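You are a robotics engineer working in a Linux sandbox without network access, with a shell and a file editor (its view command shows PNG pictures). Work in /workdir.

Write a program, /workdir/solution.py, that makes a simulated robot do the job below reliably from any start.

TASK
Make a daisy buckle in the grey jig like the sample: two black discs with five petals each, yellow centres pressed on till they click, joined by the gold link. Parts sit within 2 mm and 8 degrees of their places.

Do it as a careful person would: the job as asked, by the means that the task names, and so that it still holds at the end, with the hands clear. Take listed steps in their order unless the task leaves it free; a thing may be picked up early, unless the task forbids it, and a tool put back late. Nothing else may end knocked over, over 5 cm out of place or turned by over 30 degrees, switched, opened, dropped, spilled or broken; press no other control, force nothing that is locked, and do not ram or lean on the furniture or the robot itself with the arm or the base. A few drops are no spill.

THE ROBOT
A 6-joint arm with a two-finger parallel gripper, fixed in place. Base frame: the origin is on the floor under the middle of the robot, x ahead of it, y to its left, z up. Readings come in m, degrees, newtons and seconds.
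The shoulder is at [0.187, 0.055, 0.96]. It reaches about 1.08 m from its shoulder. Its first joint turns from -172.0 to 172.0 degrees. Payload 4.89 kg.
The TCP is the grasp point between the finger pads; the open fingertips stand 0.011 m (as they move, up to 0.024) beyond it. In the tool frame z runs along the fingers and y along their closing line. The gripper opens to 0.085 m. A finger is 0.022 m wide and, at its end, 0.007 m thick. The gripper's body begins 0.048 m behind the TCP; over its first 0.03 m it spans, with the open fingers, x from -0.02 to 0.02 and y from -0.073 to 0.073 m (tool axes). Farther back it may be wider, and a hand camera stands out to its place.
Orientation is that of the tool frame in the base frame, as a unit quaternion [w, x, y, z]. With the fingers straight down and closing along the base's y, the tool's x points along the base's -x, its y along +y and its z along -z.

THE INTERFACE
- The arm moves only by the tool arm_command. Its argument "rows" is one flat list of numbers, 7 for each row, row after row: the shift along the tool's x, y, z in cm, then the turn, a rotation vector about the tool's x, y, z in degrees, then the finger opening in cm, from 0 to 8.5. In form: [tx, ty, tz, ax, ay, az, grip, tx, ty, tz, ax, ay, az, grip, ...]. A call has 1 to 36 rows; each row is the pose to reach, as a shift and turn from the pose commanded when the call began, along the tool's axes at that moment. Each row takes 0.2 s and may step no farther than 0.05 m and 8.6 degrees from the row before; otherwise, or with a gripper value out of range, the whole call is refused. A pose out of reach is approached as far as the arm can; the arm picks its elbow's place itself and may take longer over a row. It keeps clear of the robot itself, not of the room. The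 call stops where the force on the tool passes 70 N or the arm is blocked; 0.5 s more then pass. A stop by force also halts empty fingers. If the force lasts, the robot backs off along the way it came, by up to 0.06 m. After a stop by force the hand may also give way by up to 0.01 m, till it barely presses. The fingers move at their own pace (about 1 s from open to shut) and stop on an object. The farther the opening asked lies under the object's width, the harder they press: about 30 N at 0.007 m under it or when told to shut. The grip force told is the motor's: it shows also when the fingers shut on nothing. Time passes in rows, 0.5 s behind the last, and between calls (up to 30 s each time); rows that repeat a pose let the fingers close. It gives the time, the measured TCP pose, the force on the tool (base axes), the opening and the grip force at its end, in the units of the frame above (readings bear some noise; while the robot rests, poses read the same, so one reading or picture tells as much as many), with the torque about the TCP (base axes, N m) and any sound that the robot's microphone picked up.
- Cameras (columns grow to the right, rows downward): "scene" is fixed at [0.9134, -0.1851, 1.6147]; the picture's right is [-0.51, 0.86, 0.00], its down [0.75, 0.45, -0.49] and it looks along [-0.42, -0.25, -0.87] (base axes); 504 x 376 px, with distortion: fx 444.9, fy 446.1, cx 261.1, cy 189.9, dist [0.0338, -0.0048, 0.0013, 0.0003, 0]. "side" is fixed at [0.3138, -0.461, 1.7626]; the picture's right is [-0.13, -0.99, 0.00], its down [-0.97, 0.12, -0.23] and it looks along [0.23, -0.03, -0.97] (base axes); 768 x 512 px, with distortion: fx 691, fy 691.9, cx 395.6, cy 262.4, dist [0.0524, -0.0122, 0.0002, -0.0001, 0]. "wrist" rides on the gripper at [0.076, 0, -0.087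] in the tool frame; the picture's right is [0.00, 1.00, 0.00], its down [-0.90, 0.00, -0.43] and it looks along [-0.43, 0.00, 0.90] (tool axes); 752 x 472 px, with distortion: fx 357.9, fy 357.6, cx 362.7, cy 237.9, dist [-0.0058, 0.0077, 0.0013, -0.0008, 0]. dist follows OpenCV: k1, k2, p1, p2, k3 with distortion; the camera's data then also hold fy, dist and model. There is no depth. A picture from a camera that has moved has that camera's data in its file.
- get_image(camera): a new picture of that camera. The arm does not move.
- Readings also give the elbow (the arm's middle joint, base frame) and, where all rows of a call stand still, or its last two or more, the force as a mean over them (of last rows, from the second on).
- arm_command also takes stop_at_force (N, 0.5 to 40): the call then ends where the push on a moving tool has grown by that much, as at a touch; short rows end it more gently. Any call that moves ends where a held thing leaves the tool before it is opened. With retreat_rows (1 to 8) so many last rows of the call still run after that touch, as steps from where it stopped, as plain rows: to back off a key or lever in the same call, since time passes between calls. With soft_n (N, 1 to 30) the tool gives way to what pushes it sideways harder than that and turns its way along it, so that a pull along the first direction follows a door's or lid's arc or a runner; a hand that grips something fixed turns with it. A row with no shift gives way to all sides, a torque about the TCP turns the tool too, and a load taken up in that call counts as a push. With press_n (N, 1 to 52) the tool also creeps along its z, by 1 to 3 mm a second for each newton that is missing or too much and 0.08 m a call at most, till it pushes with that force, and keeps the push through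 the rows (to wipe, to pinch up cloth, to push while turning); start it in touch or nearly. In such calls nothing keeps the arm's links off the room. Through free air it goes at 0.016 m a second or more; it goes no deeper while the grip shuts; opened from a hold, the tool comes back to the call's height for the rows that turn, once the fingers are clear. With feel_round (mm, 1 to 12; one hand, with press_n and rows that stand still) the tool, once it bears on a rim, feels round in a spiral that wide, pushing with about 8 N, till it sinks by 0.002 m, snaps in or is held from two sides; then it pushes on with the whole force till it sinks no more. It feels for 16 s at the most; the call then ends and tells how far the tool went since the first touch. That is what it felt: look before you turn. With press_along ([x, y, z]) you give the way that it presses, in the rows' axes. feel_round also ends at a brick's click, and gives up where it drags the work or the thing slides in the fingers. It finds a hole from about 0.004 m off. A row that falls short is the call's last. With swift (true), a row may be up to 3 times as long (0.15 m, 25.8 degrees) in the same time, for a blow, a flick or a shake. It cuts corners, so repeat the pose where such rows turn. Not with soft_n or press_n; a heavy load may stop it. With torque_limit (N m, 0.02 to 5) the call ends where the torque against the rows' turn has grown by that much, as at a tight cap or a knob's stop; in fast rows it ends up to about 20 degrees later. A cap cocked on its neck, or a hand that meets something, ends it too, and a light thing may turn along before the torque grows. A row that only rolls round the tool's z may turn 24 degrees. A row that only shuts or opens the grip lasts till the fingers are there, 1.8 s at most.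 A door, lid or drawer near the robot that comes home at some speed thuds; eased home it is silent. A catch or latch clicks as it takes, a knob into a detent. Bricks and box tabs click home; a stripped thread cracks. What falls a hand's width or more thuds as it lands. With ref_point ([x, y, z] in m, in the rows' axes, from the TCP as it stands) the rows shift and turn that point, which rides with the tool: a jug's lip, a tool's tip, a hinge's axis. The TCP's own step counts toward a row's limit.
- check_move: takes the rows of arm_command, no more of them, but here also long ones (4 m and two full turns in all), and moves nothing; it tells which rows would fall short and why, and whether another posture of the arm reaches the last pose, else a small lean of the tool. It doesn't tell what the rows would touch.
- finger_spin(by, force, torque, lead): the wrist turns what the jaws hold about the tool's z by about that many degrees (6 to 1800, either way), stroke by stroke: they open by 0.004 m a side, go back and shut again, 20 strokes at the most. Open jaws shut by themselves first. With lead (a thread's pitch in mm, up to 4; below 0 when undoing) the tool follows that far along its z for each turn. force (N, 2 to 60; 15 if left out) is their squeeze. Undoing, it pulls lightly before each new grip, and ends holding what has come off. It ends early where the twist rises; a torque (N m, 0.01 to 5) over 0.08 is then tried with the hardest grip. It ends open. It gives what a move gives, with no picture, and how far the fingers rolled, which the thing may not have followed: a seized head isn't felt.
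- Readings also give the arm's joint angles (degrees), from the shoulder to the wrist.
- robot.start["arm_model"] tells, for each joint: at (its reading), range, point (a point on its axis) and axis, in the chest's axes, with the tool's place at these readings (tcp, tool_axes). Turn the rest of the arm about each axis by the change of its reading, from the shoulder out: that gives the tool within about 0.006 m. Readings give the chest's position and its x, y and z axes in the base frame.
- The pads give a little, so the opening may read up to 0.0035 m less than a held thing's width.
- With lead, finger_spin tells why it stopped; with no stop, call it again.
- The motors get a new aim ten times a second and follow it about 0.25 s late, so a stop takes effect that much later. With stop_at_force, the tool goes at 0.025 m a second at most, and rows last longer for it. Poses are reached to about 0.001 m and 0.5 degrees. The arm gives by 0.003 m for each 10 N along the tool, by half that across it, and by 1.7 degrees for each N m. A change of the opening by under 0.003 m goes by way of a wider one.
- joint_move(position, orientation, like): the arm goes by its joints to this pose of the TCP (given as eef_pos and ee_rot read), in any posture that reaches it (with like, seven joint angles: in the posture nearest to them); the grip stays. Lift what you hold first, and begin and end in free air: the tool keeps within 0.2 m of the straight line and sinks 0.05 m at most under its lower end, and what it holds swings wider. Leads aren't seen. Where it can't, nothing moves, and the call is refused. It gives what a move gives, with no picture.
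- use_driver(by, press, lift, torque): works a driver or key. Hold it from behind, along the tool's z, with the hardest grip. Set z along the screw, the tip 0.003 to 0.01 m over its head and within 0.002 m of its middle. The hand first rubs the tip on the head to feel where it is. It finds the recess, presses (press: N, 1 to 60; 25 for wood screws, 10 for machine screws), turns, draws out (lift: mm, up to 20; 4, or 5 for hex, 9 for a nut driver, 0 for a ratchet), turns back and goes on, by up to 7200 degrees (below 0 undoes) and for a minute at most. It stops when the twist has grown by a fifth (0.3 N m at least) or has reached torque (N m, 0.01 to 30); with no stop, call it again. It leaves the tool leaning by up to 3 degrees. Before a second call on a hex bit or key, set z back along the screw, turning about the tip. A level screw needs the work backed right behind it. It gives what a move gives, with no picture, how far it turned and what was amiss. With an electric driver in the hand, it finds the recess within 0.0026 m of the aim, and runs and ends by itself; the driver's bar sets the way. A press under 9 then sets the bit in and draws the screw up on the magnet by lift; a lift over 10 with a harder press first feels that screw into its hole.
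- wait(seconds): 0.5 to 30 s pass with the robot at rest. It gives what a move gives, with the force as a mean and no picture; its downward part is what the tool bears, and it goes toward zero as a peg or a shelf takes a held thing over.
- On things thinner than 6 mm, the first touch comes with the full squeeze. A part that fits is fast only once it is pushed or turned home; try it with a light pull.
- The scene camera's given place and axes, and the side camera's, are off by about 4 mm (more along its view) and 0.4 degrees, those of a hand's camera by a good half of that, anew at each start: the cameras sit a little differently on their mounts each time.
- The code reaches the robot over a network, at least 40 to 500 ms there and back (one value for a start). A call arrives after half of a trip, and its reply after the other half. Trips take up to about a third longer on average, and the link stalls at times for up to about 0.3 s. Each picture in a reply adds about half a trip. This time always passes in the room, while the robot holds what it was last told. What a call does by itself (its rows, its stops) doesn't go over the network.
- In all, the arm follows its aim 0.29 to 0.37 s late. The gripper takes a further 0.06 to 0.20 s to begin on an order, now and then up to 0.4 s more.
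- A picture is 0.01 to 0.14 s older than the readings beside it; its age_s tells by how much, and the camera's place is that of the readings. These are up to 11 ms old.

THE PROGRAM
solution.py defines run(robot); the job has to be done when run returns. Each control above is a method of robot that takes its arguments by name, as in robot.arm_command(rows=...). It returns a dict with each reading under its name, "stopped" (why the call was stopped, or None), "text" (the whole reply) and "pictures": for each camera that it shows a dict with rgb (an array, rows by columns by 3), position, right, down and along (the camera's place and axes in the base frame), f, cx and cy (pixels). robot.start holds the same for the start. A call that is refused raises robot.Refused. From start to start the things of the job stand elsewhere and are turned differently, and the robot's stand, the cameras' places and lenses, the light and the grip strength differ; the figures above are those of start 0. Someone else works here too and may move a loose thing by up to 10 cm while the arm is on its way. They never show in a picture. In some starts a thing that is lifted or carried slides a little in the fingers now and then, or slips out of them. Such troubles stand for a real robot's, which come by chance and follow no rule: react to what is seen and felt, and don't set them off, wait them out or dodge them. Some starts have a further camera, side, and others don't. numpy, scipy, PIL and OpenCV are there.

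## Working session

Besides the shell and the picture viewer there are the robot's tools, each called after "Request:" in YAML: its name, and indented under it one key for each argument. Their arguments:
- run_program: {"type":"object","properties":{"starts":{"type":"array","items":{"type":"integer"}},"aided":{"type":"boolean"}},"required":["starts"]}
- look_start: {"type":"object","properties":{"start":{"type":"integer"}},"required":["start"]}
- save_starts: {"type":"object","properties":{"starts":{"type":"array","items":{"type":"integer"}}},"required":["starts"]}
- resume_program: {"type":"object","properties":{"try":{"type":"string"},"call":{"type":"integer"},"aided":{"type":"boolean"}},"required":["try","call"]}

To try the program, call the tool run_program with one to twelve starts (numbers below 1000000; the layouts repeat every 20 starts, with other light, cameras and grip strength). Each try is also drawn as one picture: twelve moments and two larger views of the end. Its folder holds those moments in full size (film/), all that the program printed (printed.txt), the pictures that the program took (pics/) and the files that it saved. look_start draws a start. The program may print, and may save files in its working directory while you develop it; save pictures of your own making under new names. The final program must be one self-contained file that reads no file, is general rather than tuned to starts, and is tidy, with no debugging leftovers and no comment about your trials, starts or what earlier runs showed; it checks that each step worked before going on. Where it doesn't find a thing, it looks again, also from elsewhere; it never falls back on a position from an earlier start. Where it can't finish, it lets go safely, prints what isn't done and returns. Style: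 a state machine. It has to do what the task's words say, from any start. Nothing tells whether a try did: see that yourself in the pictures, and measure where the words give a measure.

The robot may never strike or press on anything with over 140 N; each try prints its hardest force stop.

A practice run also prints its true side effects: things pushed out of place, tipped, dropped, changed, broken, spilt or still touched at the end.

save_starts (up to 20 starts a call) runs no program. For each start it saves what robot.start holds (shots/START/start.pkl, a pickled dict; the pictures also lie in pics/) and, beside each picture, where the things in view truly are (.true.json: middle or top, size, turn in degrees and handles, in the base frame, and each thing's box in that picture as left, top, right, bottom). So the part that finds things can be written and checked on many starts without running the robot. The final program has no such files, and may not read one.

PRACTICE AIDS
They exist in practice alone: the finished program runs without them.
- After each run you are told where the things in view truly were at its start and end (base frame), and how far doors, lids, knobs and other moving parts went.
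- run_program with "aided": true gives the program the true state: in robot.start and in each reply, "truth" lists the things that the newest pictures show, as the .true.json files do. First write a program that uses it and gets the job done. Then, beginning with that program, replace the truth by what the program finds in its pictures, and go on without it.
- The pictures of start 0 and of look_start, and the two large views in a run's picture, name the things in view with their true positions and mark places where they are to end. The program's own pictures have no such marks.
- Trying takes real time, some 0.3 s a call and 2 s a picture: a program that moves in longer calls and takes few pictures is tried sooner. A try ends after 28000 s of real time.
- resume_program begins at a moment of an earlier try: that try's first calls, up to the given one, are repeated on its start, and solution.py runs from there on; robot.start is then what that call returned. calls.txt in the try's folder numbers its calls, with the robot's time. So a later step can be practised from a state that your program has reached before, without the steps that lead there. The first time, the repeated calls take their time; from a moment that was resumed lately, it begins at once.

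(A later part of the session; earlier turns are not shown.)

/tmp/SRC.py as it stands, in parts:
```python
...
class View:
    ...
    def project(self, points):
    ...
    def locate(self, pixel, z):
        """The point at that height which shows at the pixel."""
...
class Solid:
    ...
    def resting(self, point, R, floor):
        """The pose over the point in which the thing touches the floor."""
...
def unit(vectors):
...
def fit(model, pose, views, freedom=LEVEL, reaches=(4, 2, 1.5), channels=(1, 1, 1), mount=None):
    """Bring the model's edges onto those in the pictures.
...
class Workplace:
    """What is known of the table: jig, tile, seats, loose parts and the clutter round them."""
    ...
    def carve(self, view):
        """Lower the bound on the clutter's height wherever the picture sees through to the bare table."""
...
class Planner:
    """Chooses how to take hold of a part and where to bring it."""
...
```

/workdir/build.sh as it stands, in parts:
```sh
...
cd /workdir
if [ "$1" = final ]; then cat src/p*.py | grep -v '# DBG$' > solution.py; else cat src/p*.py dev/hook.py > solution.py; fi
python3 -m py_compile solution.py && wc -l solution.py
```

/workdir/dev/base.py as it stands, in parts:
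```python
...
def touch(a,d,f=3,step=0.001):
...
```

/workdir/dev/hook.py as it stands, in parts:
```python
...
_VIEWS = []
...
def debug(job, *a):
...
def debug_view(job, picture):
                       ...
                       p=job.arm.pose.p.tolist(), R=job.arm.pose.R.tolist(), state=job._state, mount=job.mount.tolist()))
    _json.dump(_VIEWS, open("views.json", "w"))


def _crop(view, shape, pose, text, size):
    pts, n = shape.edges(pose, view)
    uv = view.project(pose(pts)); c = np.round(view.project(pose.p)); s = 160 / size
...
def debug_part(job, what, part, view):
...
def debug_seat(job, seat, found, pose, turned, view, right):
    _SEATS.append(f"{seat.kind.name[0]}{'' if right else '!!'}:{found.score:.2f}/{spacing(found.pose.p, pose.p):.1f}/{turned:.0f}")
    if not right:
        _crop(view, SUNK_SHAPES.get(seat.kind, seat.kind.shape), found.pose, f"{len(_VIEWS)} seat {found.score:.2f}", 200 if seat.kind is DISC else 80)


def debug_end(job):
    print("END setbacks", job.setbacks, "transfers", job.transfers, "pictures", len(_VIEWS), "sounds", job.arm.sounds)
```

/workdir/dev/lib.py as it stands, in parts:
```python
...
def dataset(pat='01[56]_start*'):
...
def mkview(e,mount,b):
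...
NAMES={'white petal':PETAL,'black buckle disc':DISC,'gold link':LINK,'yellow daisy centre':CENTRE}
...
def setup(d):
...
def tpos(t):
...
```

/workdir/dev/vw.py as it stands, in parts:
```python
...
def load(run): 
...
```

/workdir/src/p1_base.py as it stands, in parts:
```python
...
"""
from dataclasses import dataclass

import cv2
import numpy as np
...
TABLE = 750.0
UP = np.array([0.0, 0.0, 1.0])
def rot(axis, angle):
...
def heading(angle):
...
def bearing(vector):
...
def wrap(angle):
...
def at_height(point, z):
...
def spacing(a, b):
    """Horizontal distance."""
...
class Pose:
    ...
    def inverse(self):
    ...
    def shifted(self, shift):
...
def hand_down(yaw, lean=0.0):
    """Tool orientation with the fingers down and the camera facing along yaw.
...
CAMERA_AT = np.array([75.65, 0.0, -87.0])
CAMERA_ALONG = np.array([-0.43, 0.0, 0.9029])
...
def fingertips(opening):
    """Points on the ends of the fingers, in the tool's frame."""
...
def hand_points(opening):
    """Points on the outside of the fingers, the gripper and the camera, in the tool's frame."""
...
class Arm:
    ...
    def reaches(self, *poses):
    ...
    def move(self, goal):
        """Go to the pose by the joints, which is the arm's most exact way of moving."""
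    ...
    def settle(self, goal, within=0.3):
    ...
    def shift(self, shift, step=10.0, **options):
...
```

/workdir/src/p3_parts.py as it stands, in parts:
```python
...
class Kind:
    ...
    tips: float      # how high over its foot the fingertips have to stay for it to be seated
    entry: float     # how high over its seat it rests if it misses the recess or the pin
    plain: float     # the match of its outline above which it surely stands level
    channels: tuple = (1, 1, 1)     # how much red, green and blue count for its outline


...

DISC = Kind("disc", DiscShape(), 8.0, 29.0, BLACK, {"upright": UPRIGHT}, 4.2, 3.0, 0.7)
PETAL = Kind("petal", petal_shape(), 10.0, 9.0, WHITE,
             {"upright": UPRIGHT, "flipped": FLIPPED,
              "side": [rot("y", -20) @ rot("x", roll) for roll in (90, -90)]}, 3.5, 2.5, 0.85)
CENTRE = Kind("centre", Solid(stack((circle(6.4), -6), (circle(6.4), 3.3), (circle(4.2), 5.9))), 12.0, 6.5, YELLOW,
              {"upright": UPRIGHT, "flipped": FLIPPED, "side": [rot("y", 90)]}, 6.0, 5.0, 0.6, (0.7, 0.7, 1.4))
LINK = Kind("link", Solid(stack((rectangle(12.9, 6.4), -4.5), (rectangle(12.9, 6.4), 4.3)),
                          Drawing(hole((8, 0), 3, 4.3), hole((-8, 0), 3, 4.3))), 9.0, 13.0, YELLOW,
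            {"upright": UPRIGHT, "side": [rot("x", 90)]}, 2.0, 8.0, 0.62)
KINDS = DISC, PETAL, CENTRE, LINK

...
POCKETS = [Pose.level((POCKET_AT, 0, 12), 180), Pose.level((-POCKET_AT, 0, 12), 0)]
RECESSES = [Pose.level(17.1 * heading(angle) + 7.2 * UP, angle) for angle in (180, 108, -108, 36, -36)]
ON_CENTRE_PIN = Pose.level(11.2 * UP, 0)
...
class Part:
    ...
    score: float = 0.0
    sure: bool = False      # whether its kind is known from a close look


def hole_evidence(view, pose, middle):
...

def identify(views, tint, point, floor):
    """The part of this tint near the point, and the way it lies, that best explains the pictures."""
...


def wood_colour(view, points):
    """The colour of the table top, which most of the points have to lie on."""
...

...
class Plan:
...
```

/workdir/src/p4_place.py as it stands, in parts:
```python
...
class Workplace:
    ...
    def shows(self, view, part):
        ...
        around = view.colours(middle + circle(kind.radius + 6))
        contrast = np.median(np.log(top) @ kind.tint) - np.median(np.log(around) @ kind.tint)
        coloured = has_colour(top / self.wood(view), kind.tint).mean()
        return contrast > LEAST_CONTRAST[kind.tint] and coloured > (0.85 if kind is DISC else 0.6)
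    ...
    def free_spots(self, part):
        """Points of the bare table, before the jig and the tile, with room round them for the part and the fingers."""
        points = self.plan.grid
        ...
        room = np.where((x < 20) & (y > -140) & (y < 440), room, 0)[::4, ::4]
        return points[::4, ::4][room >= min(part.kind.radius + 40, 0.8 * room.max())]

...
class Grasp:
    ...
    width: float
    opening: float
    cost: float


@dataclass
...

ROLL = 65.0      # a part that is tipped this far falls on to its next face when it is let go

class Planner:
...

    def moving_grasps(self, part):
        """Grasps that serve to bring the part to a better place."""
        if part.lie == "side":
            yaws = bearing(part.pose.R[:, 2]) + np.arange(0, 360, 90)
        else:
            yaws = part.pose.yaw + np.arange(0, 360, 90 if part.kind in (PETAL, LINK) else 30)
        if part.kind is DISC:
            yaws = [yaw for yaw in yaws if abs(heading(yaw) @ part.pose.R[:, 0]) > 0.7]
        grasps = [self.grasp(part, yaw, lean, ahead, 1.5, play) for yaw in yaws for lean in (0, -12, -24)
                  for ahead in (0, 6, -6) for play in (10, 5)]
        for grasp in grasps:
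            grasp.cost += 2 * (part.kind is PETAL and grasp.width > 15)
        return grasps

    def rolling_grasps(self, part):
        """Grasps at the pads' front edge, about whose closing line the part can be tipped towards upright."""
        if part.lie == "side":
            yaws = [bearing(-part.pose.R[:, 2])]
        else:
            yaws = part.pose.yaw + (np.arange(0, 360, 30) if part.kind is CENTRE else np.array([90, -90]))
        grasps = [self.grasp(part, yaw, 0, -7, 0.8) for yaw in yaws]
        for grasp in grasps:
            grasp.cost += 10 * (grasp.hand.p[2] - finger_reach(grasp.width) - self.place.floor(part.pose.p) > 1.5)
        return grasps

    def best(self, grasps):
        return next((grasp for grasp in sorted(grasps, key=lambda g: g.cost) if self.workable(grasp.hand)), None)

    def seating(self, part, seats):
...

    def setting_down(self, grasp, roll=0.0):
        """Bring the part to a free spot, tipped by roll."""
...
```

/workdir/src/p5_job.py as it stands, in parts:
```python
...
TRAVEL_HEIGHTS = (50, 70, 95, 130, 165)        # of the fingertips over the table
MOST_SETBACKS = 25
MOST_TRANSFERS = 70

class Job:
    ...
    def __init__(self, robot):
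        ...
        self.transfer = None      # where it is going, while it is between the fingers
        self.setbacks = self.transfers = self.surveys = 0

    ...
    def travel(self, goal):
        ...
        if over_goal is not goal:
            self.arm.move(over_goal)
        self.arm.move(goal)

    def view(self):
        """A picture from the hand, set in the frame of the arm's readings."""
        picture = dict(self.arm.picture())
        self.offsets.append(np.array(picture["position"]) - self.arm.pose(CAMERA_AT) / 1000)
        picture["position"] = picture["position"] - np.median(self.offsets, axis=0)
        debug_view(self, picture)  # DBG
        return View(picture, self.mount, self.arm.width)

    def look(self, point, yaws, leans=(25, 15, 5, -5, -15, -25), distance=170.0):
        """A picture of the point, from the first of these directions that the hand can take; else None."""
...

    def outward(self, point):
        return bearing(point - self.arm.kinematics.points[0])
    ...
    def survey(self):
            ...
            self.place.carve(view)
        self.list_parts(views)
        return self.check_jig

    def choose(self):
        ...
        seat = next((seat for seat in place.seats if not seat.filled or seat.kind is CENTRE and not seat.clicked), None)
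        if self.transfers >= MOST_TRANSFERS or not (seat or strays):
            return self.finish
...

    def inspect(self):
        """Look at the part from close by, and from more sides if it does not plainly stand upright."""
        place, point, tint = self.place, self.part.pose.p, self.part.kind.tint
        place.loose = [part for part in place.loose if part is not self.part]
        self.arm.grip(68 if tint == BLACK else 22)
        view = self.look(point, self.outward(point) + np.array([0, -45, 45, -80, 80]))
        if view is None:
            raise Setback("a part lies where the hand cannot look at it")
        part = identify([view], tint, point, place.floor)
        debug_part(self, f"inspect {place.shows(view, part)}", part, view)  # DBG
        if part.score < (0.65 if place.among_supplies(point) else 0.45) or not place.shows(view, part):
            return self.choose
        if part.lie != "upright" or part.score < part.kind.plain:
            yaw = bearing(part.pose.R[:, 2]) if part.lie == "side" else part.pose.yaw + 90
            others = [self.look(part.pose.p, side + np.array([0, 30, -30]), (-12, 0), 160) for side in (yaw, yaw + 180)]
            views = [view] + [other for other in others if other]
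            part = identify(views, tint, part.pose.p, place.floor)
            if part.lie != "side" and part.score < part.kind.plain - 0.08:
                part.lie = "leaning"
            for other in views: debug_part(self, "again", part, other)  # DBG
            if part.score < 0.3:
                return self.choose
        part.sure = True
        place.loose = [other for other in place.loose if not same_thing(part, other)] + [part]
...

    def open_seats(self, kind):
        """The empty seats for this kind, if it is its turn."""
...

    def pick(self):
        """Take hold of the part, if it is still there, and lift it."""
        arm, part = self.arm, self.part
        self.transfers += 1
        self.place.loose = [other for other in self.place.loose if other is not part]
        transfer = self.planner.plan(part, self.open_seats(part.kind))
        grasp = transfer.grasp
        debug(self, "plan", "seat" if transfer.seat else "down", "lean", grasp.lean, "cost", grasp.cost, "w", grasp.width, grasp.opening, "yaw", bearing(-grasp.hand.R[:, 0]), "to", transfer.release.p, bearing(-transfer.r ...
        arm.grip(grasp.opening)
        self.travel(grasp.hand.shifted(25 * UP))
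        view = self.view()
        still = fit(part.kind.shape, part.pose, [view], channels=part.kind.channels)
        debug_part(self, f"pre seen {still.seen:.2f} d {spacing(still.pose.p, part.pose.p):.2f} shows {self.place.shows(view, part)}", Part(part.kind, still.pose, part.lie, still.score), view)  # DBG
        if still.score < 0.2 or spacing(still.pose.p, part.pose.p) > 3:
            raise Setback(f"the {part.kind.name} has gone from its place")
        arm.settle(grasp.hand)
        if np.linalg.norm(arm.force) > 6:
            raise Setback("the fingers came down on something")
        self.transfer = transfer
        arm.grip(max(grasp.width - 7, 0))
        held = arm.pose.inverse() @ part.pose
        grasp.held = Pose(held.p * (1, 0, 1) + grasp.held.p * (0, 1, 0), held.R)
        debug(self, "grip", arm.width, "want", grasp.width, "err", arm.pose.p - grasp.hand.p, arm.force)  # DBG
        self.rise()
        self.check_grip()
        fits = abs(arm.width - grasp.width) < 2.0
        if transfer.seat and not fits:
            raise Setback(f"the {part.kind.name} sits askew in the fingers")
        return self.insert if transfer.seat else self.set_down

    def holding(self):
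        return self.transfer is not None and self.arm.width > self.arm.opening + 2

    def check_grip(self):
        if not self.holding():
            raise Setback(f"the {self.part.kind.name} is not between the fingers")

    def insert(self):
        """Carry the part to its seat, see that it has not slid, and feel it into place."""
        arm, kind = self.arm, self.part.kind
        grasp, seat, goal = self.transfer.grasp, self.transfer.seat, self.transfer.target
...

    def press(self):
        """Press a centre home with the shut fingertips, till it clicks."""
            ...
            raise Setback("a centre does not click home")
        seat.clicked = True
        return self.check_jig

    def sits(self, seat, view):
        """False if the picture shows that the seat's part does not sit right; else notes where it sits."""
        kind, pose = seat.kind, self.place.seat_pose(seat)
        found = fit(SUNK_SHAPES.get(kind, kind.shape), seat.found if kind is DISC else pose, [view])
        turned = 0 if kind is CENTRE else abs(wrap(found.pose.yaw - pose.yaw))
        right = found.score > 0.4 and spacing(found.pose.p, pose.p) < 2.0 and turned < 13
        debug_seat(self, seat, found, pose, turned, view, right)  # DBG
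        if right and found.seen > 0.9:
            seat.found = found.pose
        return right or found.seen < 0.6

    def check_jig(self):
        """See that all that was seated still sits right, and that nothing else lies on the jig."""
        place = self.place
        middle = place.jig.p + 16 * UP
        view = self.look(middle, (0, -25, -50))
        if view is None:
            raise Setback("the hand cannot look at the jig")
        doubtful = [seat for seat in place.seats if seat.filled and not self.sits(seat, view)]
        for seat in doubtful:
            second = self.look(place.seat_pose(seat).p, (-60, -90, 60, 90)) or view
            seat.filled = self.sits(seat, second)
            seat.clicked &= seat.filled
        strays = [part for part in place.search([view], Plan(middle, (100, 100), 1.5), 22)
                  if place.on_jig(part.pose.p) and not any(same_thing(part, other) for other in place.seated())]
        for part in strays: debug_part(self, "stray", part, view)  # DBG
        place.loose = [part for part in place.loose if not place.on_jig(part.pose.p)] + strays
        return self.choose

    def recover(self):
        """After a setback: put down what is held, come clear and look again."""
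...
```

```bash
cd /workdir; for r in 100 102 108 109 113 118; do echo == $r; python3 dev/brief.py 018_start$r | grep -A1 -E '^[0-9]+: . (side|flip) 0\.[789].*down' | cut -c1-120 | head -34; done; ls runs/018_start108 | head -20
```

```text
== 100
52: p side 0.81 (9,420)y156 >side 0.61 y155 m+0+0+1 | down l0 c0 w18 pre 0.67/0.40 g18.2
56: p upri 0.94 (9,404)y-17 | seat l0 c0 w12 pre 0.72/0.42 g11.9 hand -0.3,-0.1,1 s0.92 feel -0.3
--
95: p side 0.80 (-103,20)y-179 >side 0.68 y180 m+0+0+1 | down l0 c1 w18 pre 0.71/0.50 g18.4
99: p upri 0.92 (-105,21)y-49 | seat l0 c0 w12 pre 0.71/0.71 g11.7 hand -0.5,0.0,-1 s0.95 feel -0.3
--
183: p side 0.81 (8,404)y151 >side 0.59 y152 m+0+0+1 | down l0 c0 w18 pre 0.71/0.42 g15.9 !! the petal is not between th
195: p upri 0.79 (60,230)y91 >lean 0.46 y108 m+0+0+1 | down l0 c2 w18 pre 0.47/0.24 g18.3
--
302: p flip 0.95 (51,23)y41 >side 0.45 y38 m+0+0+1 | down l-24 c75 w10 pre 0.37/1.04 g1.9 !! the petal is not between th
314: p flip 0.96 (51,23)y41 >side 0.48 y40 m+0+0+1 | down l-24 c79 w10 pre 0.44/0.29 g1.3 !! the petal is not between th
326: p flip 0.94 (50,23)y42 >side 0.45 y42 m+0+0+1 | down l0 c87 w10 pre 0.45/1.62 g3.9 !! the petal is not between the 
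== 102
70: p flip 0.87 (-136,-24)y-151 >lean 0.71 y-151 m+1+1+1 | down l0 c0 w12 pre 0.74/0.77 g12.1
74: p upri 0.86 (-136,-25)y-1 | seat l0 c0 w12 pre 0.71/0.18 g12.2 hand -0.0,-0.3,0 s0.92 feel -0.1
--
146: p side 0.88 (7,371)y-2 >side 0.69 y-1 m+0+0+1 | down l0 c0 w18 pre 0.72/0.19 g18.3 !! a move was the held thing lef
158: p upri 0.50 (76,316)y-82 >side 0.49 y120 m+1+1+0 | down l0 c3 w18 pre 0.72/0.64 g18.4
162: p side 0.87 (2,373)y-31 >side 0.64 y-31 m+0+0+1 | down l0 c1 w18 pre 0.66/0.41 g18.3
166: p upri 0.91 (8,372)y-158 | seat l-7 c1 w12 pre 0.90/1.08 g11.8 hand -0.9,-0.0,-0 s0.95 feel 2.1 2.4 1.9 1.9 2.1 2.4
== 108
118: p flip 0.76 (-137,71)y-148 >side 0.48 y-166 m+0+1+0 | down l0 c0 w18 pre 0.63/0.56 g18.3
122: p side 0.80 (-139,67)y97 >side 0.68 y97 m+0+0+1 | down l0 c0 w18 pre 0.79/0.42 g18.5
126: p upri 0.81 (-140,72)y106 >lean 0.73 y107 m+1+1+1 | down l0 c0 w12 pre 0.74/0.80 g11.7
--
228: c flip 0.77 (-1,99)y-4 >flip 0.69 y-6 m+1+1+1 | down l0 c0 w13 pre 0.78/0.54 g12.7
232: c flip 0.75 (-120,71)y18 >flip 0.75 y20 m+1+1+1 | down l0 c0 w13 pre 0.77/0.53 g12.8
236: c side 0.76 (-140,69)y144 >side 0.72 y53 m+0+0+0 | down l0 c2 w13 pre 0.78/0.12 g12.7
240: c upri 0.91 (-140,69)y1 | seat l0 c0 w13 pre 0.88/0.14 g12.5 hand -0.2,-0.3,5 s0.87 feel 2.0 press -0.10 ['snap'] p
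== 109
1090: p side 0.80 (-70,405)y155 >side 0.58 y154 m+0+0+1 | down l0 c0 w18 pre 0.73/0.36 g18.6
1094: p flip 0.92 (-73,420)y167 >lean 0.59 y166 m+0+0+0 | down l0 c0 w12 pre 0.63/0.45 g12.0
1098: p side 0.62 (-71,423)y64 >side 0.37 y-112 m+0+1+0 | down l0 c0 w18 pre 0.34/0.84 g18.2
1102: p side 0.85 (-75,423)y-32 >side 0.60 y-32 m+0+0+1 | down l0 c0 w18 pre 0.63/0.49 g18.5 !! a move was the held thin
== 113
46: p side 0.84 (-86,386)y-180 >side 0.64 y-180 m+0+0+1 | down l0 c0 w18 pre 0.76/0.76 g18.5
50: p upri 0.90 (-88,372)y-17 | seat l0 c0 w12 pre 0.62/0.15 g11.9 hand 0.1,-0.4,-0 s0.92 feel -0.2
--
122: p side 0.81 (-88,420)y151 >side 0.61 y151 m+0+0+1 | down l0 c0 w18 pre 0.69/0.41 g18.3
126: p upri 0.90 (-73,420)y-48 | seat l0 c0 w12 pre 0.51/0.46 g11.9 hand 0.1,-0.2,1 s0.92 feel 0.1
--
146: p side 0.88 (-85,387)y-174 >side 0.62 y-174 m+0+0+1 | down l0 c0 w18 pre 0.81/0.46 g18.6
150: p upri 0.95 (-87,395)y20 | seat l0 c0 w12 pre 0.69/0.37 g12.0 hand -0.6,-0.1,-6 s0.84 feel -0.2
154: p side 0.77 (17,333)y-170 >side 0.62 y-170 m+0+0+1 | down l0 c0 w18 pre 0.80/0.11 g11.6 !! the petal is not between
166: p upri 0.91 (-59,272)y121 | seat l0 c1 w12 pre 0.58/0.98 g11.9 hand -0.9,-0.1,2 s0.89 feel 1.9 2.6 1.9 -0.2
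--
206: p side 0.78 (109,-47)y151 >side 0.65 y148 m+0+0+1 | down l0 c9 w18 !! a move was the force on the tool passed SURVE
217: p side 0.90 (109,-46)y146 >side 0.64 y149 m+0+0+1 | down l0 c9 w18 pre 0.78/0.46 g18.5
221: p upri 0.75 (-138,-59)y166 >lean 0.56 y166 m+1+1+1 | down l0 c0 w12 pre 0.65/0.54 g12.0
--
282: c side 0.74 (-154,68)y65 >side 0.77 y66 m+0-0+0 | down l0 c3 w13 pre 0.82/0.29 g12.8
286: c upri 0.87 (-154,66)y-0 | seat l0 c0 w13 pre 0.84/0.83 g12.7 hand -0.6,-0.4,0 s0.87 feel 3.7 3.2 3.2 3.3 2.8 press
== 118
120: p side 0.82 (-154,290)y-32 >side 0.61 y-32 m+0+0+1 | down l-12 c2 w10 pre 0.77/0.43 g10.0
124: p side 0.70 (-9,424)y-94 >side 0.58 y-89 m+0+1+0 | down l0 c0 w18 pre 0.75/0.64 g18.3
128: p flip 0.91 (7,429)y175 >side 0.51 y-173 m+0+0+1 | down l0 c0 w18 pre 0.63/0.36 g18.7
132: p side 0.83 (12,428)y172 >side 0.68 y172 m+0+1+0 | down l0 c0 w18 pre 0.75/0.14 g18.4
136: p upri 0.95 (-9,419)y-22 | seat l0 c0 w12 pre 0.82/0.46 g12.1 hand -0.1,-0.0,1 s0.93 feel -0.3
calls.txt
crops.png
film
film.png
pics
printed.txt
solution.py
views.json
```

```bash
cd /workdir; rm -rf src_old2; cp -r src src_old2; cat > /tmp/ed1.py <<'EOF'
import re
def sub(f, a, b):
    s=open(f).read(); assert s.count(a)==1,(f,s.count(a),a); open(f,'w').write(s.replace(a,b))
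P3='src/p3_parts.py'; P4='src/p4_place.py'; P5='src/p5_job.py'
# ---- parts
sub(P3,'''    entry: float     # how high over its seat it rests if it misses the recess or the pin
    plain: float     # the match of its outline above which it surely stands level
''','''    entry: float     # how high over its seat it rests if it misses the recess or the pin
    sunk: float      # how high over its seat it is at most once it has found it
    plain: float     # the match of its outline, from straight above, that shows it to lie on level ground
''')
sub(P3,'{"upright": UPRIGHT}, 4.2, 3.0, 0.7)','{"upright": UPRIGHT}, 4.2, 3.0, 0.9, 0.7)')
sub(P3,'3.5, 2.5, 0.85)','3.5, 2.5, 0.9, 0.79)')
sub(P3,'''"side": [rot("y", 90)]}, 6.0, 5.0, 0.6, (0.7, 0.7, 1.4))''','''"side": [rot("x", 90)]},
              6.0, 5.0, 3.9, 0.6, (0.7, 0.7, 1.4))''')
sub(P3,'2.0, 8.0, 0.62)','2.0, 8.0, 0.9, 0.62)')
sub(P3,'17.1 * heading','16.8 * heading')
sub(P3,'''    sure: bool = False      # whether its kind is known from a close look
''','''    sure: bool = False      # whether its kind is known from a close look
    level: bool = False     # whether it is known to lie on level ground
''')
s=open(P3).read()
a=s.index('def identify('); b=s.index('def wood_colour')
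s=s[:a]+'''def best_guess(guesses, views):
    """Fit each guess to the pictures and take the one that they bear out best."""
    parts = []
    for guess in guesses:
        found = fit(guess.kind.shape, guess.pose, views, reaches=(4, 3, 2, 1.5), channels=guess.kind.channels)
        parts.append(Part(guess.kind, found.pose, guess.lie, found.score * min(1, found.seen / 0.6)))
    return max(parts, key=lambda part: part.score + 0.3 * np.clip(sum(mark_evidence(v, part) for v in views), -1, 1))


def identify(view, tint, point, floor):
    """The part of this tint near the point, and the way it lies, from a picture taken straight above it."""
    guesses = [guess for kind in KINDS if kind.tint == tint
               for guess in match_outline(view, kind, point, floor(point), 13, kind.rests, 6 if kind is DISC else 15)]
    for guess in guesses:
        height = guess.kind.shape.resting(guess.pose.p, guess.pose.R, floor(guess.pose.p)).p[2]
        guess.pose = Pose(view.locate(view.project(guess.pose.p), height), guess.pose.R)
    return best_guess(guesses, [view])


def side_turns(kind):
    """The turns about the vertical after which a part on its side looks much the same from above."""
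    return range(0, 360, 90 if kind is CENTRE else 180)


def find_top(part, from_above, from_sides):
    """Which way round a part lies on its side."""
    guesses = [Part(part.kind, Pose(part.pose.p, rot("z", part.pose.yaw + turned) @ R), "side")
               for turned in side_turns(part.kind) for R in part.kind.rests["side"]]
    return best_guess([best_guess(guesses, [from_above] + from_sides)], [from_above])


'''+s[b:]
open(P3,'w').write(s)
# ---- place
sub(P4,'''        contrast = np.median(np.log(top) @ kind.tint) - np.median(np.log(around) @ kind.tint)
''','''        share = 80 if kind is PETAL and not self.on_jig(middle) else 50      # the tile's corners are no petals
        contrast = np.median(np.log(top) @ kind.tint) - np.percentile(np.log(around) @ kind.tint, share)
''')
sub(P4,'''        """Points of the bare table, before the jig and the tile, with room round them for the part and the fingers."""''',
'''        """Points of the bare table that have room for the part and the fingers, and how much room."""''')
sub(P4,'''        return points[::4, ::4][room >= min(part.kind.radius + 40, 0.8 * room.max())]''',
'''        free = room >= min(part.kind.radius + 40, 0.8 * room.max())
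        return points[::4, ::4][free], room[free]''')
sub(P4,'''    opening: float
    cost: float
''','''    opening: float
    cost: float
    shut: float = 0.0       # the opening to which the fingers are told to close
''')
s=open(P4).read()
a=s.index('    def moving_grasps'); b=s.index('    def best(')
s=s[:a]+'''    def moving_grasps(self, part):
        """Grasps that serve to bring the part to a better place."""
        is_round = part.kind is DISC or part.kind is CENTRE and part.lie != "side"
        grasps = []
        for turned in range(0, 360, 15):
            if part.kind is DISC and abs(heading(turned)[0]) < 0.7:
                continue
            askew = 0 if is_round else abs(wrap(4 * turned)) / 4
            for lean, ahead, play in product((0, -12, -24), (0, 6, -6), (10, 5)):
                grasp = self.grasp(part, part.pose.yaw + turned, lean, ahead, 1.5, play)
                grasp.cost += askew / 6 + 2 * (part.kind is PETAL and grasp.width > 15)
                grasps.append(grasp)
        return grasps

    def rolling_grasps(self, part):
        """Grasps at the pads' front edge, about whose closing line the part can be tipped towards upright."""
        if part.lie == "side":
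            grasps = [self.grasp(part, bearing(-part.pose.R[:, 2]), 0, -7, 0.8)]
        else:
            grasps = [self.grasp(part, part.pose.yaw + turned, -9, -7, 0.8)
                      for turned in (range(0, 360, 30) if part.kind is CENTRE else (90, -90))]
        for grasp in grasps:
            grasp.cost += 10 * (grasp.hand(fingertips(grasp.width))[:, 2].min() > self.place.floor(part.pose.p) + 1.6)
            if part.kind is PETAL:
                grasp.shut = grasp.width - 4.5      # held by its ends, a petal shoots out of a hard grip
        return grasps

'''+s[b:]
a=s.index('    def setting_down'); 
s=s[:a]+'''    def setting_down(self, grasp, rolled=False):
        """Bring the part to a free spot, as it lay or rolled."""
        corners = np.vstack([grasp.held(grasp.part.kind.shape.corners), fingertips(grasp.width)])
        spots, rooms = self.place.free_spots(grasp.part)
        shoulder = self.arm.kinematics.points[0]
        awkward = [spacing(spot, grasp.hand.p) / 100 + abs(spacing(spot, shoulder) - 620) / 60 + max(0, 65 - room) / 12
                   + self.place.clutter_cost(spot + circle(70) + 60 * UP) for spot, room in zip(spots, rooms)]
        options = []
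        for i in np.argsort(awkward)[:40]:
            for yaw in range(0, 360, 30):
                R = hand_down(yaw, ROLL if rolled else grasp.lean)
                hand = Pose(at_height(spots[i] - R @ grasp.held.p, TABLE - (corners @ R[2]).min()), R)
                points = hand(hand_points(grasp.opening))
                cost = (awkward[i] + self.place.clutter_cost(points) + 3 * self.place.crowding(points, grasp.part)
                        + 3 * np.sum(points[:, 2] < self.place.floor(points, 5) - 0.1)
                        + rolled * 5 * max(0, heading(yaw)[0]) + self.random.random())
                options.append((cost, hand))
        options.sort(key=lambda option: option[0])
        return next((Transfer(grasp, hand @ grasp.held) for _, hand in options if self.workable(hand)), None)

    def plan(self, part, seats):
        """Seat the part if it can be done at once; else roll it or bring it to a better place first."""
        transfer = None
        if part.level and part.lie != "upright":
            grasp = self.best(self.rolling_grasps(part))
            transfer = grasp and self.setting_down(grasp, rolled=True)
        elif part.level and seats:
            transfer = self.seating(part, seats)
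        if transfer is None or transfer.grasp.cost > 7:
            grasp = self.best(self.moving_grasps(part))
            if grasp and (transfer is None or grasp.cost + 5 < transfer.grasp.cost):
                transfer = self.setting_down(grasp) or transfer
        if transfer is None:
            raise Setback(f"a {part.kind.name} lies where the hand cannot take it")
        return transfer
'''
s=s.replace("ROLL = 65.0      # a part that is tipped this far falls on to its next face when it is let go","ROLL = 65.0      # a part let go with the hand leaning this far falls on to its next face")
open(P4,'w').write(s)
sub('src/p1_base.py','from dataclasses import dataclass\n','from dataclasses import dataclass\nfrom itertools import product\n')
# ---- job
sub(P5,'MOST_TRANSFERS = 70','MOST_TRANSFERS = 60')
sub(P5,'''        self.setbacks = self.transfers''','''        self.touched = []         # the seats that have to be looked at again
        self.setbacks = self.transfers''')
sub(P5,'''            self.arm.move(over_goal)
        self.arm.move(goal)
''','''            self.arm.move(over_goal)
            if self.place and not self.is_clear(goal, 0):
                self.feel_way(goal)
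        self.arm.move(goal)

    def feel_way(self, goal):
        """Go straight to the pose, slowly enough to stop at a touch."""
        self.arm.shift(goal.p - self.arm.aim.p, 4.0, stop_at_force=5.0)
        if self.arm.stopped:
            raise Setback("the hand came down on something")
''')
s=open(P5).read()
a=s.index('    def look(self'); b=s.index('    def outward')
s=s[:a]+'''    def view_from(self, poses):
        """A picture from the first of these poses that the hand can take; else None."""
        for pose in poses:
            if self.is_clear(pose, 44) and self.arm.reaches(pose):
                self.travel(pose)
                return self.view()
        return None

    def look(self, point, yaws, leans, distance):
        """A picture with the point in its middle."""
        return self.view_from(
            Pose(point + 12 * heading(yaw) - R @ (CAMERA_AT + (distance + farther) * CAMERA_ALONG), R)
            for farther, lean, yaw in product((0, 12, 45, 95), leans, yaws) for R in [hand_down(yaw, lean)])

    def look_down(self, point):
        """A picture from straight above the point, in which no side walls blur the outlines."""
        yaws = self.outward(point) + np.array([0, -45, 45, -90, 90, -135, 135, 180])
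        view = self.view_from(Pose(point + height * UP - R @ CAMERA_AT, R)
                              for height, lean, yaw in product((170, 182, 215, 260), (15, 25, 7), yaws)
                              for R in [hand_down(yaw, lean)])
        view = view or self.look(point, yaws, (5, -5, -15, -25), 170)
        if view is None:
            raise Setback("the hand cannot come to where it has to look")
        return view

'''+s[b:]
s=s.replace('''        self.list_parts(views)
        return self.check_jig''','''        self.list_parts(views)
        self.touched = self.place.discs
        return self.check_jig''')
s=s.replace('''        if self.transfers >= MOST_TRANSFERS or not (seat or strays):''','''        if not (seat or strays):''')
a=s.index('    def inspect(self'); b=s.index('    def open_seats')
s=s[:a]+'''    def inspect(self):
        """Look at the part from close above, and from its sides too if it lies on one."""
        place, point, tint = self.place, self.part.pose.p, self.part.kind.tint
        place.loose = [part for part in place.loose if part is not self.part]
        self.arm.grip(68 if tint == BLACK else 22)
        view = self.look_down(point)
        part = identify(view, tint, point, place.floor)
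        debug_part(self, f"inspect {place.shows(view, part)}", part, view)  # DBG
        if part.score < (0.65 if place.among_supplies(point) else 0.45) or not place.shows(view, part):
            return self.choose
        level = part.score > part.kind.plain or self.part.level and not self.part.sure
        if part.lie == "side" and level:
            sides = [self.look(part.pose.p, part.pose.yaw + 90 + turned + np.array([0, 25, -25]), (-14, -6, -22), 160)
                     for turned in side_turns(part.kind)]
            part = find_top(part, view, [side for side in sides if side])
            for other in sides: other and debug_part(self, "again", part, other)  # DBG
        part.sure, part.level = True, level
        place.loose = [other for other in place.loose if not same_thing(part, other)] + [part]
        place.map_clutter()
        self.part = part
        return self.pick if self.open_seats(part.kind) or place.on_jig(part.pose.p) else self.choose

'''+s[b:]
a=s.index('    def pick(self'); b=s.index('    def press(self')
s=s[:a]+'''    def pick(self):
        """Take hold of the part, if it is still there, and lift it."""
        arm, part = self.arm, self.part
        self.transfers += 1
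        if self.transfers > MOST_TRANSFERS:
            return self.finish
        self.place.loose = [other for other in self.place.loose if other is not part]
        transfer = self.planner.plan(part, self.open_seats(part.kind))
        grasp = transfer.grasp
        debug(self, "plan", "seat" if transfer.seat else "roll" if transfer.release.tilt < 125 else "down", "lean", grasp.lean, "cost", grasp.cost, "w", grasp.width, grasp.opening, "yaw", bearing(-grasp.hand.R[:, 0]), "to", transfer.release.p, bearing(-transfer.release.R[:, 0]))  # DBG
        arm.grip(grasp.opening)
        self.travel(grasp.hand.shifted(25 * UP))
        view = self.view()
        still = fit(part.kind.shape, part.pose, [view], channels=part.kind.channels)
        debug_part(self, f"pre seen {still.seen:.2f} d {spacing(still.pose.p, part.pose.p):.2f} shows {self.place.shows(view, part)}", Part(part.kind, still.pose, part.lie, still.score), view)  # DBG
        if still.score < 0.2 or spacing(still.pose.p, part.pose.p) > 3:
            raise Setback(f"the {part.kind.name} has gone from its place")
        self.feel_way(grasp.hand.shifted(2 * UP))
        arm.settle(grasp.hand)
        self.transfer = transfer
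        arm.grip(grasp.shut)
        debug(self, "grip", arm.width, "want", grasp.width, "err", arm.pose.p - grasp.hand.p, arm.force)  # DBG
        if not self.holding():
            arm.grip(grasp.opening)
            self.transfer = None
            raise Setback(f"the fingers did not get hold of the {part.kind.name}")
        held = arm.pose.inverse() @ part.pose
        grasp.held = Pose(held.p * (1, 0, 1) + grasp.held.p * (0, 1, 0), held.R)
        self.rise()
        self.check_grip()
        if transfer.seat and abs(arm.width - grasp.width) > 2.0:
            raise Setback(f"the {part.kind.name} sits askew in the fingers")
        return self.insert if transfer.seat else self.set_down

    def holding(self):
        return self.transfer is not None and self.arm.width > self.arm.opening + 2.5

    def check_grip(self):
        if not self.holding():
            raise Setback(f"the {self.part.kind.name} is not between the fingers")

    def measure_grip(self):
        """See where the part sits between the fingers, and allow for a small slide or twist."""
        arm, kind, grasp = self.arm, self.part.kind, self.transfer.grasp
        expected = arm.pose @ grasp.held
        view = self.view()
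        seen = fit(kind.shape, expected, [view], reaches=(6, 4, 2, 1.5), channels=kind.channels)
        twist = 0.0 if kind is CENTRE else wrap(seen.pose.yaw - expected.yaw)
        debug_part(self, f"hand seen {seen.seen:.2f} d {np.round((seen.pose.p - expected.p) @ arm.pose.R, 2)} yaw {twist:.1f} w {arm.width:.1f}", Part(kind, seen.pose, "upright", seen.score), view)  # DBG
        if seen.score < 0.3 or spacing(seen.pose.p, expected.p) > 2.2 or abs(twist) > 12:
            raise Setback(f"the {kind.name} has slid in the fingers")
        if seen.score > 0.75:
            along = unit(at_height(arm.pose.R[:, 0], 0))
            slide = (seen.pose.p - expected.p) @ along + SLANT_ERROR
            grasp.held = arm.pose.inverse() @ Pose(expected.p + 0.8 * slide * along, rot("z", 0.7 * twist) @ expected.R)

    def insert(self):
        """Carry the part to its seat and feel it into place."""
        arm, kind = self.arm, self.part.kind
        grasp, seat, goal = self.transfer.grasp, self.transfer.seat, self.transfer.target
        self.travel(self.transfer.release.shifted(14 * UP))
        self.check_grip()
        self.measure_grip()
        hand, start = self.transfer.release, kind.entry + 1.7
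        for x, y in FEELING:
            arm.settle(hand.shifted(goal.R @ (x, y, start)))
            at = arm.pose(grasp.held.p) - goal.p  # DBG
            arm.lower(start - kind.sunk + 2.3)
            self.check_grip()
            debug(self, "feel", kind.name, np.round((x, y), 1), "from", at @ goal.R, "to", (arm.pose(grasp.held.p) - goal.p) @ goal.R, arm.stopped and 1, arm.sounds)  # DBG
            if arm.pose(grasp.held.p)[2] < goal.p[2] + kind.sunk:
                break
        else:
            raise Setback(f"the {kind.name} does not go into its place")
        arm.grip(grasp.width + (8 if kind is DISC else 4))
        seat.filled, seat.found, self.transfer = True, goal, None
        self.touched = {DISC: [seat], LINK: [seat] + seat.on}.get(kind, seat.on)
        self.surveys, self.planner.variety = 0, 0.0
        self.rise()
        return self.check_jig

    def set_down(self):
        """Put the held part on a free spot of the table, and have another look at it there."""
        arm, grasp, release = self.arm, self.transfer.grasp, self.transfer.release
        self.travel(release.shifted(9 * UP))
        self.check_grip()
        arm.lower(11.0)
        debug(self, "down", arm.stopped and 1, arm.pose.p - release.p, arm.width)  # DBG
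        self.part = Part(self.part.kind, Pose.level(at_height(arm.pose(grasp.held.p), TABLE + 5), 0), level=True)
        arm.grip(min(arm.width + 9, 85))
        self.transfer = None
        self.rise()
        return self.inspect

'''+s[b:]
s=s.replace('''        seat.clicked = True
        return self.check_jig''','''        seat.clicked, self.touched = True, seat.on
        return self.check_jig''')
a=s.index('    def sits(self'); b=s.index('    def recover(self')
s=s[:a]+'''    def sits(self, seat, view):
        """Whether the picture shows the seat's part sitting right; if so, notes where."""
        kind, pose = seat.kind, self.place.seat_pose(seat)
        found = fit(SUNK_SHAPES.get(kind, kind.shape), seat.found if kind is DISC else pose, [view])
        turned = 0 if kind is CENTRE else abs(wrap(found.pose.yaw - pose.yaw))
        right = found.score > (0.6 if kind is PETAL else 0.4) and spacing(found.pose.p, pose.p) < 1.9 and turned < 8
        debug_seat(self, seat, found, pose, turned, view, right)  # DBG
        if right and found.seen > 0.9:
            seat.found = found.pose
        return right

    def check_jig(self):
        """See that the parts where the hand has worked sit right, and that nothing else lies on the jig."""
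        place, views = self.place, []
        self.arm.grip(min(self.arm.opening, 22))
        for site in self.touched:
            views.append(self.look_down(place.seat_pose(site).p))
            for seat in place.seats:
                if seat.filled and (seat is site or seat.on == [site]) and not self.sits(seat, views[-1]):
                    seat.filled = self.sits(seat, self.look_down(place.seat_pose(seat).p))
                    seat.clicked &= seat.filled
        strays = [part for part in place.search(views, Plan(place.jig.p, (100, 100), 1.5), 22)
                  if place.on_jig(part.pose.p) and not any(same_thing(part, other) for other in place.seated())]
        for part in strays: debug_part(self, "stray", part, views[0])  # DBG
        place.loose = [part for part in place.loose if not place.on_jig(part.pose.p)] + strays
        return self.choose

'''+s[b:]
s=s.replace("        self.arm.grip(min(self.arm.opening, 22))\n","")
s=s.replace('''MOST_SETBACKS = 25''','''SLANT_ERROR = 0.4       # a held part seems this much farther from the camera than it is
MOST_SETBACKS = 25''')
open(P5,'w').write(s)
sub('dev/hook.py','''    _json.dump(_VIEWS, open("views.json", "w"))
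''','''    _json.dump(_VIEWS, open("views.json", "w"))
    if len(_VIEWS) > 185:
        debug_end(job)
        raise RuntimeError("dev abort")
''')
sub('dev/hook.py','''f"{seat.kind.name[0]}{'' if right else '!!'}:{found.score:.2f}/{spacing(found.pose.p, pose.p):.1f}/{turned:.0f}")''','''f"{seat.kind.name[0]}{'' if right else '!!'}:{found.score:.2f}/{spacing(found.pose.p, pose.p):.1f}/{turned:.0f}")
    _VIEWS[-1].setdefault("seats", []).append(dict(kind=seat.kind.name, i=job.place.seats.index(seat), p=found.pose.p.tolist(), yaw=found.pose.yaw, gp=pose.p.tolist(), gyaw=pose.yaw, score=found.score, seen=found.seen))''')
sub('dev/hook.py','''def debug_end(job):
''','''def debug_end(job):
    _json.dump(_VIEWS, open("views.json", "w"))
''')
EOF
python3 /tmp/ed1.py && ./build.sh; cat dev/t_identify.py; grep -h "width" runs/018_start108/views.json | python3 -c "
import json,sys
V=json.load(sys.stdin); print([round(v['width'],1) for v in V[:16]])"
```

```text
1538 solution.py
import sys; sys.path.insert(0,'/workdir/dev')
from lib import *
rng=np.random.default_rng(0)
OUT=[]
for d in dataset():
    L,m,b,J,T,ground=setup(d)
    for e in L:
        if e['name']!='inspect': continue
        t=e['t']; k=NAMES[t['name']]
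        if not any(u['name']==t['name'] and np.linalg.norm(np.subtract(u['centre'],t['centre']))<0.002 for u in e['truth']): continue
        v=mkview(e,m,b); p=tpos(t); t0=time.time()
        q=identify([v],k.tint,p+np.r_[rng.uniform(-6,6,2),0],ground)
        OUT.append((k.name,q.score,*(q.pose.p-p)[:2],wrap(q.pose.yaw-t['yaw']),time.time()-t0,t['tilt']))
        if t['tilt'] or q.lie!='upright' or q.kind is not k: print(d[-7:],e['n'],k.name,t['tilt'],q.kind.name,q.lie,round(q.score,2),mark_evidence(v,q))
for k in KINDS:
    A=np.array([o[1:6] for o in OUT if o[0]==k.name and not o[6]]); print(k.name,len(A),np.percentile(abs(A),[0,5,50,95,100],axis=0).T)
[0.0, 0.0, 0.0, 0.0, 0.0, 0.0, 0.0, 85.4, 85.4, 85.4, 85.4, 85.4, 85.4, 68.0, 68.0, 68.0]
```

```bash
cd /workdir; sed -i 's/level = part.score > part.kind.plain or self.part.level and not self.part.sure/level = part.score > part.kind.plain or self.part.level/' src/p5_job.py
sed -i 's/identify(\[v\]/identify(v/' dev/t_identify.py
cat > dev/t_plan.py <<'EOF'
import sys; sys.path.insert(0,'/workdir/dev')
from lib import *
from collections import Counter
class Rb: Refused=KeyError
debug=lambda *a:None
for d in dataset():
    L,m,b,J,T,ground=setup(d); V=[mkview(e,m,b) for e in L if e['name'] in('survey','jig')]
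    r=Rb(); r.start=pickle.load(open(f"/workdir/shots/{d.split('start')[-1]}/start.pkl",'rb')); r.start.setdefault('stopped',None); r.start.setdefault('pictures',{})
    job=Job(r); A=job.arm
    W=job.place=Workplace(J,T)
    parts=[]
    for e in L:
        if e['name']!='inspect': continue
        q=identify(mkview(e,m,b),NAMES[e['t']['name']].tint,tpos(e['t']),W.floor)
        if q.score<0.5 or any(same_thing(q,o) for o in parts): continue
        q.level=q.score>q.kind.plain
        parts.append(q)
    W.loose=list(parts)
    for v in V: W.carve(v)
    W.map_clutter(); PL=Planner(A,W); out=[]; t0=time.time()
    job.travel=lambda pose:setattr(job,'at',pose); job.view=lambda:1; C=Counter()
    def ld(p,w):
        A.width=w; job.look_down(p); cam=job.at(CAMERA_AT)
        C[(round(spacing(cam,p)),round(cam[2]-p[2]),round(np.degrees(np.arcsin(job.at.R[2,0]))),round(wrap(bearing(-job.at.R[:,0])-job.outward(p))))]+=1
    for q in parts: ld(q.pose.p,68 if q.kind is DISC else 22)
    for s in W.discs: ld(W.seat_pose(s).p,16); ld(W.seat_pose(s).p,66)
    for k in KINDS:
        for q in [q for q in parts if q.kind is k]:
            W.loose.remove(q)
            for it in range(5):
                seats=[s for s in W.seats if s.kind is k and not s.filled]
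                if not seats: break
                try: tr=PL.plan(q,seats)
                except Setback as e: out.append(f'FAIL {k.name} {q.lie}'); break
                g=tr.grasp
                if tr.seat:
                    tr.seat.filled=True; tr.seat.found=tr.target
                    if g.cost>2.5 or g.lean: out.append(f'{k.name[0]} c{g.cost:.1f} l{g.lean}')
                    break
                lean=round(tr.release.tilt-180)
                out.append(f'[{k.name[0]} {q.lie[:4]} c{g.cost:.1f} l{g.lean} w{g.width:.0f} ->{(tr.target.p-J.p)[:2].round()} y{bearing(-tr.release.R[:,0]):.0f} t{180-tr.release.tilt:.0f}]')
                if q.lie=='flipped' and abs(lean)>60:
                    top=tr.target.R[:,2]; R=rot('z',bearing(top)+90)@k.rests['side'][0]
                    q=Part(k,k.shape.resting(tr.target.p,R,750),'side')
                elif q.lie in('side','flipped') and abs(lean)<60: q=Part(k,tr.target,q.lie)
                else: q=Part(k,k.shape.resting(tr.target.p,rot('z',tr.target.yaw),750))
                q.level=True; ld(q.pose.p,22)
        if k is DISC:
            for s in W.discs:
                if not s.filled: s.filled=True; s.found=W.seat_pose(s)
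            W.map_clutter()
    print(d[-7:],len(parts),f'{time.time()-t0:.0f}s',*out,dict(C))
EOF
(python3 dev/t_identify.py > /tmp/a.txt 2>&1 &) ; python3 dev/t_plan.py; cat /tmp/a.txt
```

```text
_start2 15 12s [p upri c2.3 l-12 w12 ->[-136.  -24.] y60 t12] p c5.6 l0 [p upri c3.4 l-24 w12 ->[  8. 376.] y-30 t24] {(0, 170, 15, 0): 13, (0, 170, 15, 45): 1, (0, 170, 15, -90): 3, (0, 170, 15, -45): 3, (0, 170, 15, -135): 1}
_start3 15 12s [p flip c0.9 l-9 w18 ->[-120.  -24.] y-150 t65] [p side c0.0 l0 w18 ->[-136.   -8.] y-180 t65] [p upri c3.7 l-12 w18 ->[  8. 376.] y0 t12] {(0, 170, 15, 45): 1, (0, 170, 15, -45): 3, (0, 170, 15, 0): 16, (0, 170, 15, -135): 1, (0, 170, 15, -90): 1}
_start5 15 9s [p side c4.9 l0 w10 ->[-104.   56.] y-120 t0] [p side c0.0 l0 w18 ->[-120.   56.] y-150 t65] p c5.3 l-7 {(0, 170, 15, 135): 1, (0, 170, 15, -45): 3, (0, 170, 15, 0): 12, (0, 170, 15, -90): 2, (0, 170, 15, -135): 2, (0, 170, 15, -180): 1}
_start6 15 12s [p upri c1.6 l-12 w12 ->[-40. 408.] y-60 t12] [c upri c2.9 l-24 w13 ->[-152. -136.] y180 t24] c c5.9 l0 {(0, 170, 15, 45): 1, (0, 170, 15, 0): 13, (0, 170, 15, -90): 3, (0, 170, 15, -45): 3, (0, 170, 15, -135): 1}
_start7 15 7s d c4.2 l-15 p c0.7 l-7 p c0.7 l-7 {(0, 170, 15, -135): 1, (0, 170, 15, -90): 7, (0, 170, 15, 0): 9, (0, 170, 15, -45): 2}
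_start8 14 11s [c flip c0.0 l0 w13 ->[-136.   72.] y-30 t0] [c flip c0.9 l-9 w13 ->[-136.   72.] y180 t65] [c side c1.7 l0 w13 ->[-136.   72.] y180 t65] {(0, 170, 15, -135): 1, (0, 170, 15, -45): 4, (0, 170, 15, 0): 13, (0, 170, 15, -90): 3}
_start9 14 19s [d upri c2.4 l-24 w58 ->[-72. 424.] y-90 t24] p c2.3 l-7 p c0.7 l-7 p c4.4 l7 [p upri c5.1 l0 w12 ->[-72. 392.] y-120 t0] p c0.7 l-7 [c upri c2.5 l-12 w13 ->[-88. 392.] y180 t12] {(0, 170, 15, -135): 4, (0, 170, 15, -45): 2, (0, 170, 15, 0): 11, (0, 170, 15, -90): 4}
start11 15 20s [p upri c4.6 l-12 w12 ->[-120.  -56.] y-0 t12] [p upri c1.2 l-12 w12 ->[ -8. 392.] y-0 t12] [p upri c4.0 l-12 w18 ->[ -8. 392.] y0 t12] [c side c0.6 l0 w12 ->[-120.  -56.] y60 t0] [c side c1.7 l0 w13 ->[-120.  -56.] y180 t65] {(0, 170, 15, 135): 1, (0, 170, 15, 90): 1, (0, 170, 15, 0): 14, (0, 170, 15, -90): 5, (0, 170, 15, -135): 1, (0, 170, 15, -45): 2}
start13 14 20s [p upri c10.4 l-24 w13 ->[-120.  -72.] y-30 t24] p c21.7 l-7 [p upri c3.8 l-12 w12 ->[-104.  392.] y90 t12] [p flip c0.9 l-9 w18 ->[-104.  392.] y-120 t65] [p side c0.0 l0 w18 ->[-104.  408.] y-90 t65] [p side c0.1 l0 w18 ->[-104.  408.] y-120 t65] [c side c0.1 l0 w12 ->[-120.  -72.] y-150 t0] [c side c1.7 l0 w13 ->[-120.  -72.] y-150 t65] {(0, 170, 15, 135): 1, (0, 170, 15, 90): 1, (0, 170, 15, 0): 18, (0, 170, 15, -135): 1, (0, 170, 15, -90): 1, (0, 170, 15, -45): 3}
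start14 15 7s [p upri c2.0 l0 w18 ->[-104.   72.] y60 t0] [p upri c5.0 l-12 w12 ->[-104.   72.] y-30 t12] [p side c0.0 l0 w18 ->[-104.   56.] y-150 t65] {(0, 170, 15, 135): 1, (0, 170, 15, 0): 14, (0, 170, 15, -90): 3, (0, 170, 15, -45): 4}
start15 15 8s d c4.3 l-15 [p side c3.6 l-12 w18 ->[-88. 392.] y-60 t12] [p side c0.0 l0 w18 ->[-88. 392.] y-120 t65] p c3.0 l0 {(0, 170, 15, -135): 3, (0, 170, 15, -45): 4, (0, 170, 15, 0): 10, (0, 170, 15, -90): 4}
start16 15 11s [p upri c17.6 l-24 w13 ->[-24. 392.] y30 t24] [c side c0.5 l0 w12 ->[-24. 392.] y0 t0] [c side c1.8 l0 w13 ->[-24. 392.] y-120 t65] {(0, 170, 15, -90): 3, (0, 170, 15, 90): 1, (0, 170, 15, 0): 12, (0, 170, 15, -135): 1, (0, 170, 15, -45): 5}
start18 15 39s [p upri c3.8 l-12 w12 ->[-56. 408.] y150 t12] [p upri c2.5 l0 w12 ->[-72. 376.] y-30 t0] [p upri c0.0 l0 w12 ->[-72. 376.] y-30 t0] [p side c6.6 l0 w18 ->[-56. 392.] y-90 t65] [p upri c2.0 l0 w18 ->[-72. 376.] y-30 t0] [p upri c2.0 l0 w18 ->[-72. 376.] y-30 t0] [p upri c2.0 l0 w18 ->[-56. 408.] y150 t0] [p upri c2.0 l0 w18 ->[-56. 424.] y150 t0] [p side c1.6 l-12 w10 ->[-72. 376.] y-60 t12] [p side c0.0 l0 w18 ->[-56. 424.] y-120 t65] p c2.0 l-7 [c upri c2.2 l-12 w13 ->[-88. -56.] y150 t12] c c4.1 l0 {(0, 170, 15, 45): 1, (0, 170, 15, 0): 22, (0, 170, 15, -135): 3, (0, 170, 15, -90): 2, (0, 170, 15, -45): 2}
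start19 3 1s {(0, 170, 15, 90): 1, (0, 170, 15, 0): 4, (0, 170, 15, -45): 2}
_start2 18 petal 39 petal upright 0.76 1.0
_start2 37 petal 33 petal upright 0.62 1.0
_start3 18 petal 180 petal flipped 0.96 0.0
_start5 16 petal 90 petal side 0.86 0.0
_start6 36 petal 32 petal upright 0.67 1.0
_start8 16 centre 180 centre flipped 0.85 1.0
_start9 37 petal 44 petal upright 0.55 1.0
start11 16 centre 90 centre side 0.6 0.0
start11 19 petal 34 petal upright 0.73 1.0
start13 18 centre 90 centre side 0.69 0.0
start13 35 petal 180 petal flipped 0.95 0.0
start13 38 petal 90 petal side 0.89 0.0
start14 18 petal 34 petal upright 0.7 1.0
start14 21 petal 90 petal side 0.82 0.0
start15 18 petal 90 petal side 0.86 0.0
start16 20 centre 90 centre side 0.7 0.0
start18 32 petal 90 petal side 0.88 0.0
start18 35 petal 90 petal side 0.84 0.0
disc 27 [[0.86 0.87 0.94 0.97 0.97]
 [0.02 0.04 0.18 0.67 0.75]
 [0.01 0.03 0.28 0.77 0.79]
 [0.03 0.03 0.23 1.24 1.5 ]
 [0.3  0.35 0.42 0.45 0.46]]
petal 115 [[0.91 0.93 0.95 0.97 0.97]
 [0.   0.04 0.26 0.76 0.89]
 [0.   0.02 0.28 0.76 1.09]
 [0.   0.06 0.44 1.05 1.62]
 [0.29 0.32 0.38 0.44 0.55]]
centre 21 [[  0.63   0.85   0.96   0.99   0.99]
 [  0.     0.01   0.24   0.64   0.65]
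 [  0.     0.     0.19   0.47   0.64]
 [ 13.52  16.62 101.32 170.3  177.87]
 [  0.41   0.51   0.56   0.65   0.65]]
link 14 [[  0.69   0.71   0.76   0.8    0.82]
 [  0.01   0.01   0.29   0.86   0.91]
 [  0.1    0.13   0.37   0.7    0.89]
 [  0.06   0.18 179.41 179.87 179.93]
 [  0.5    0.51   0.58   0.72   0.86]]
```

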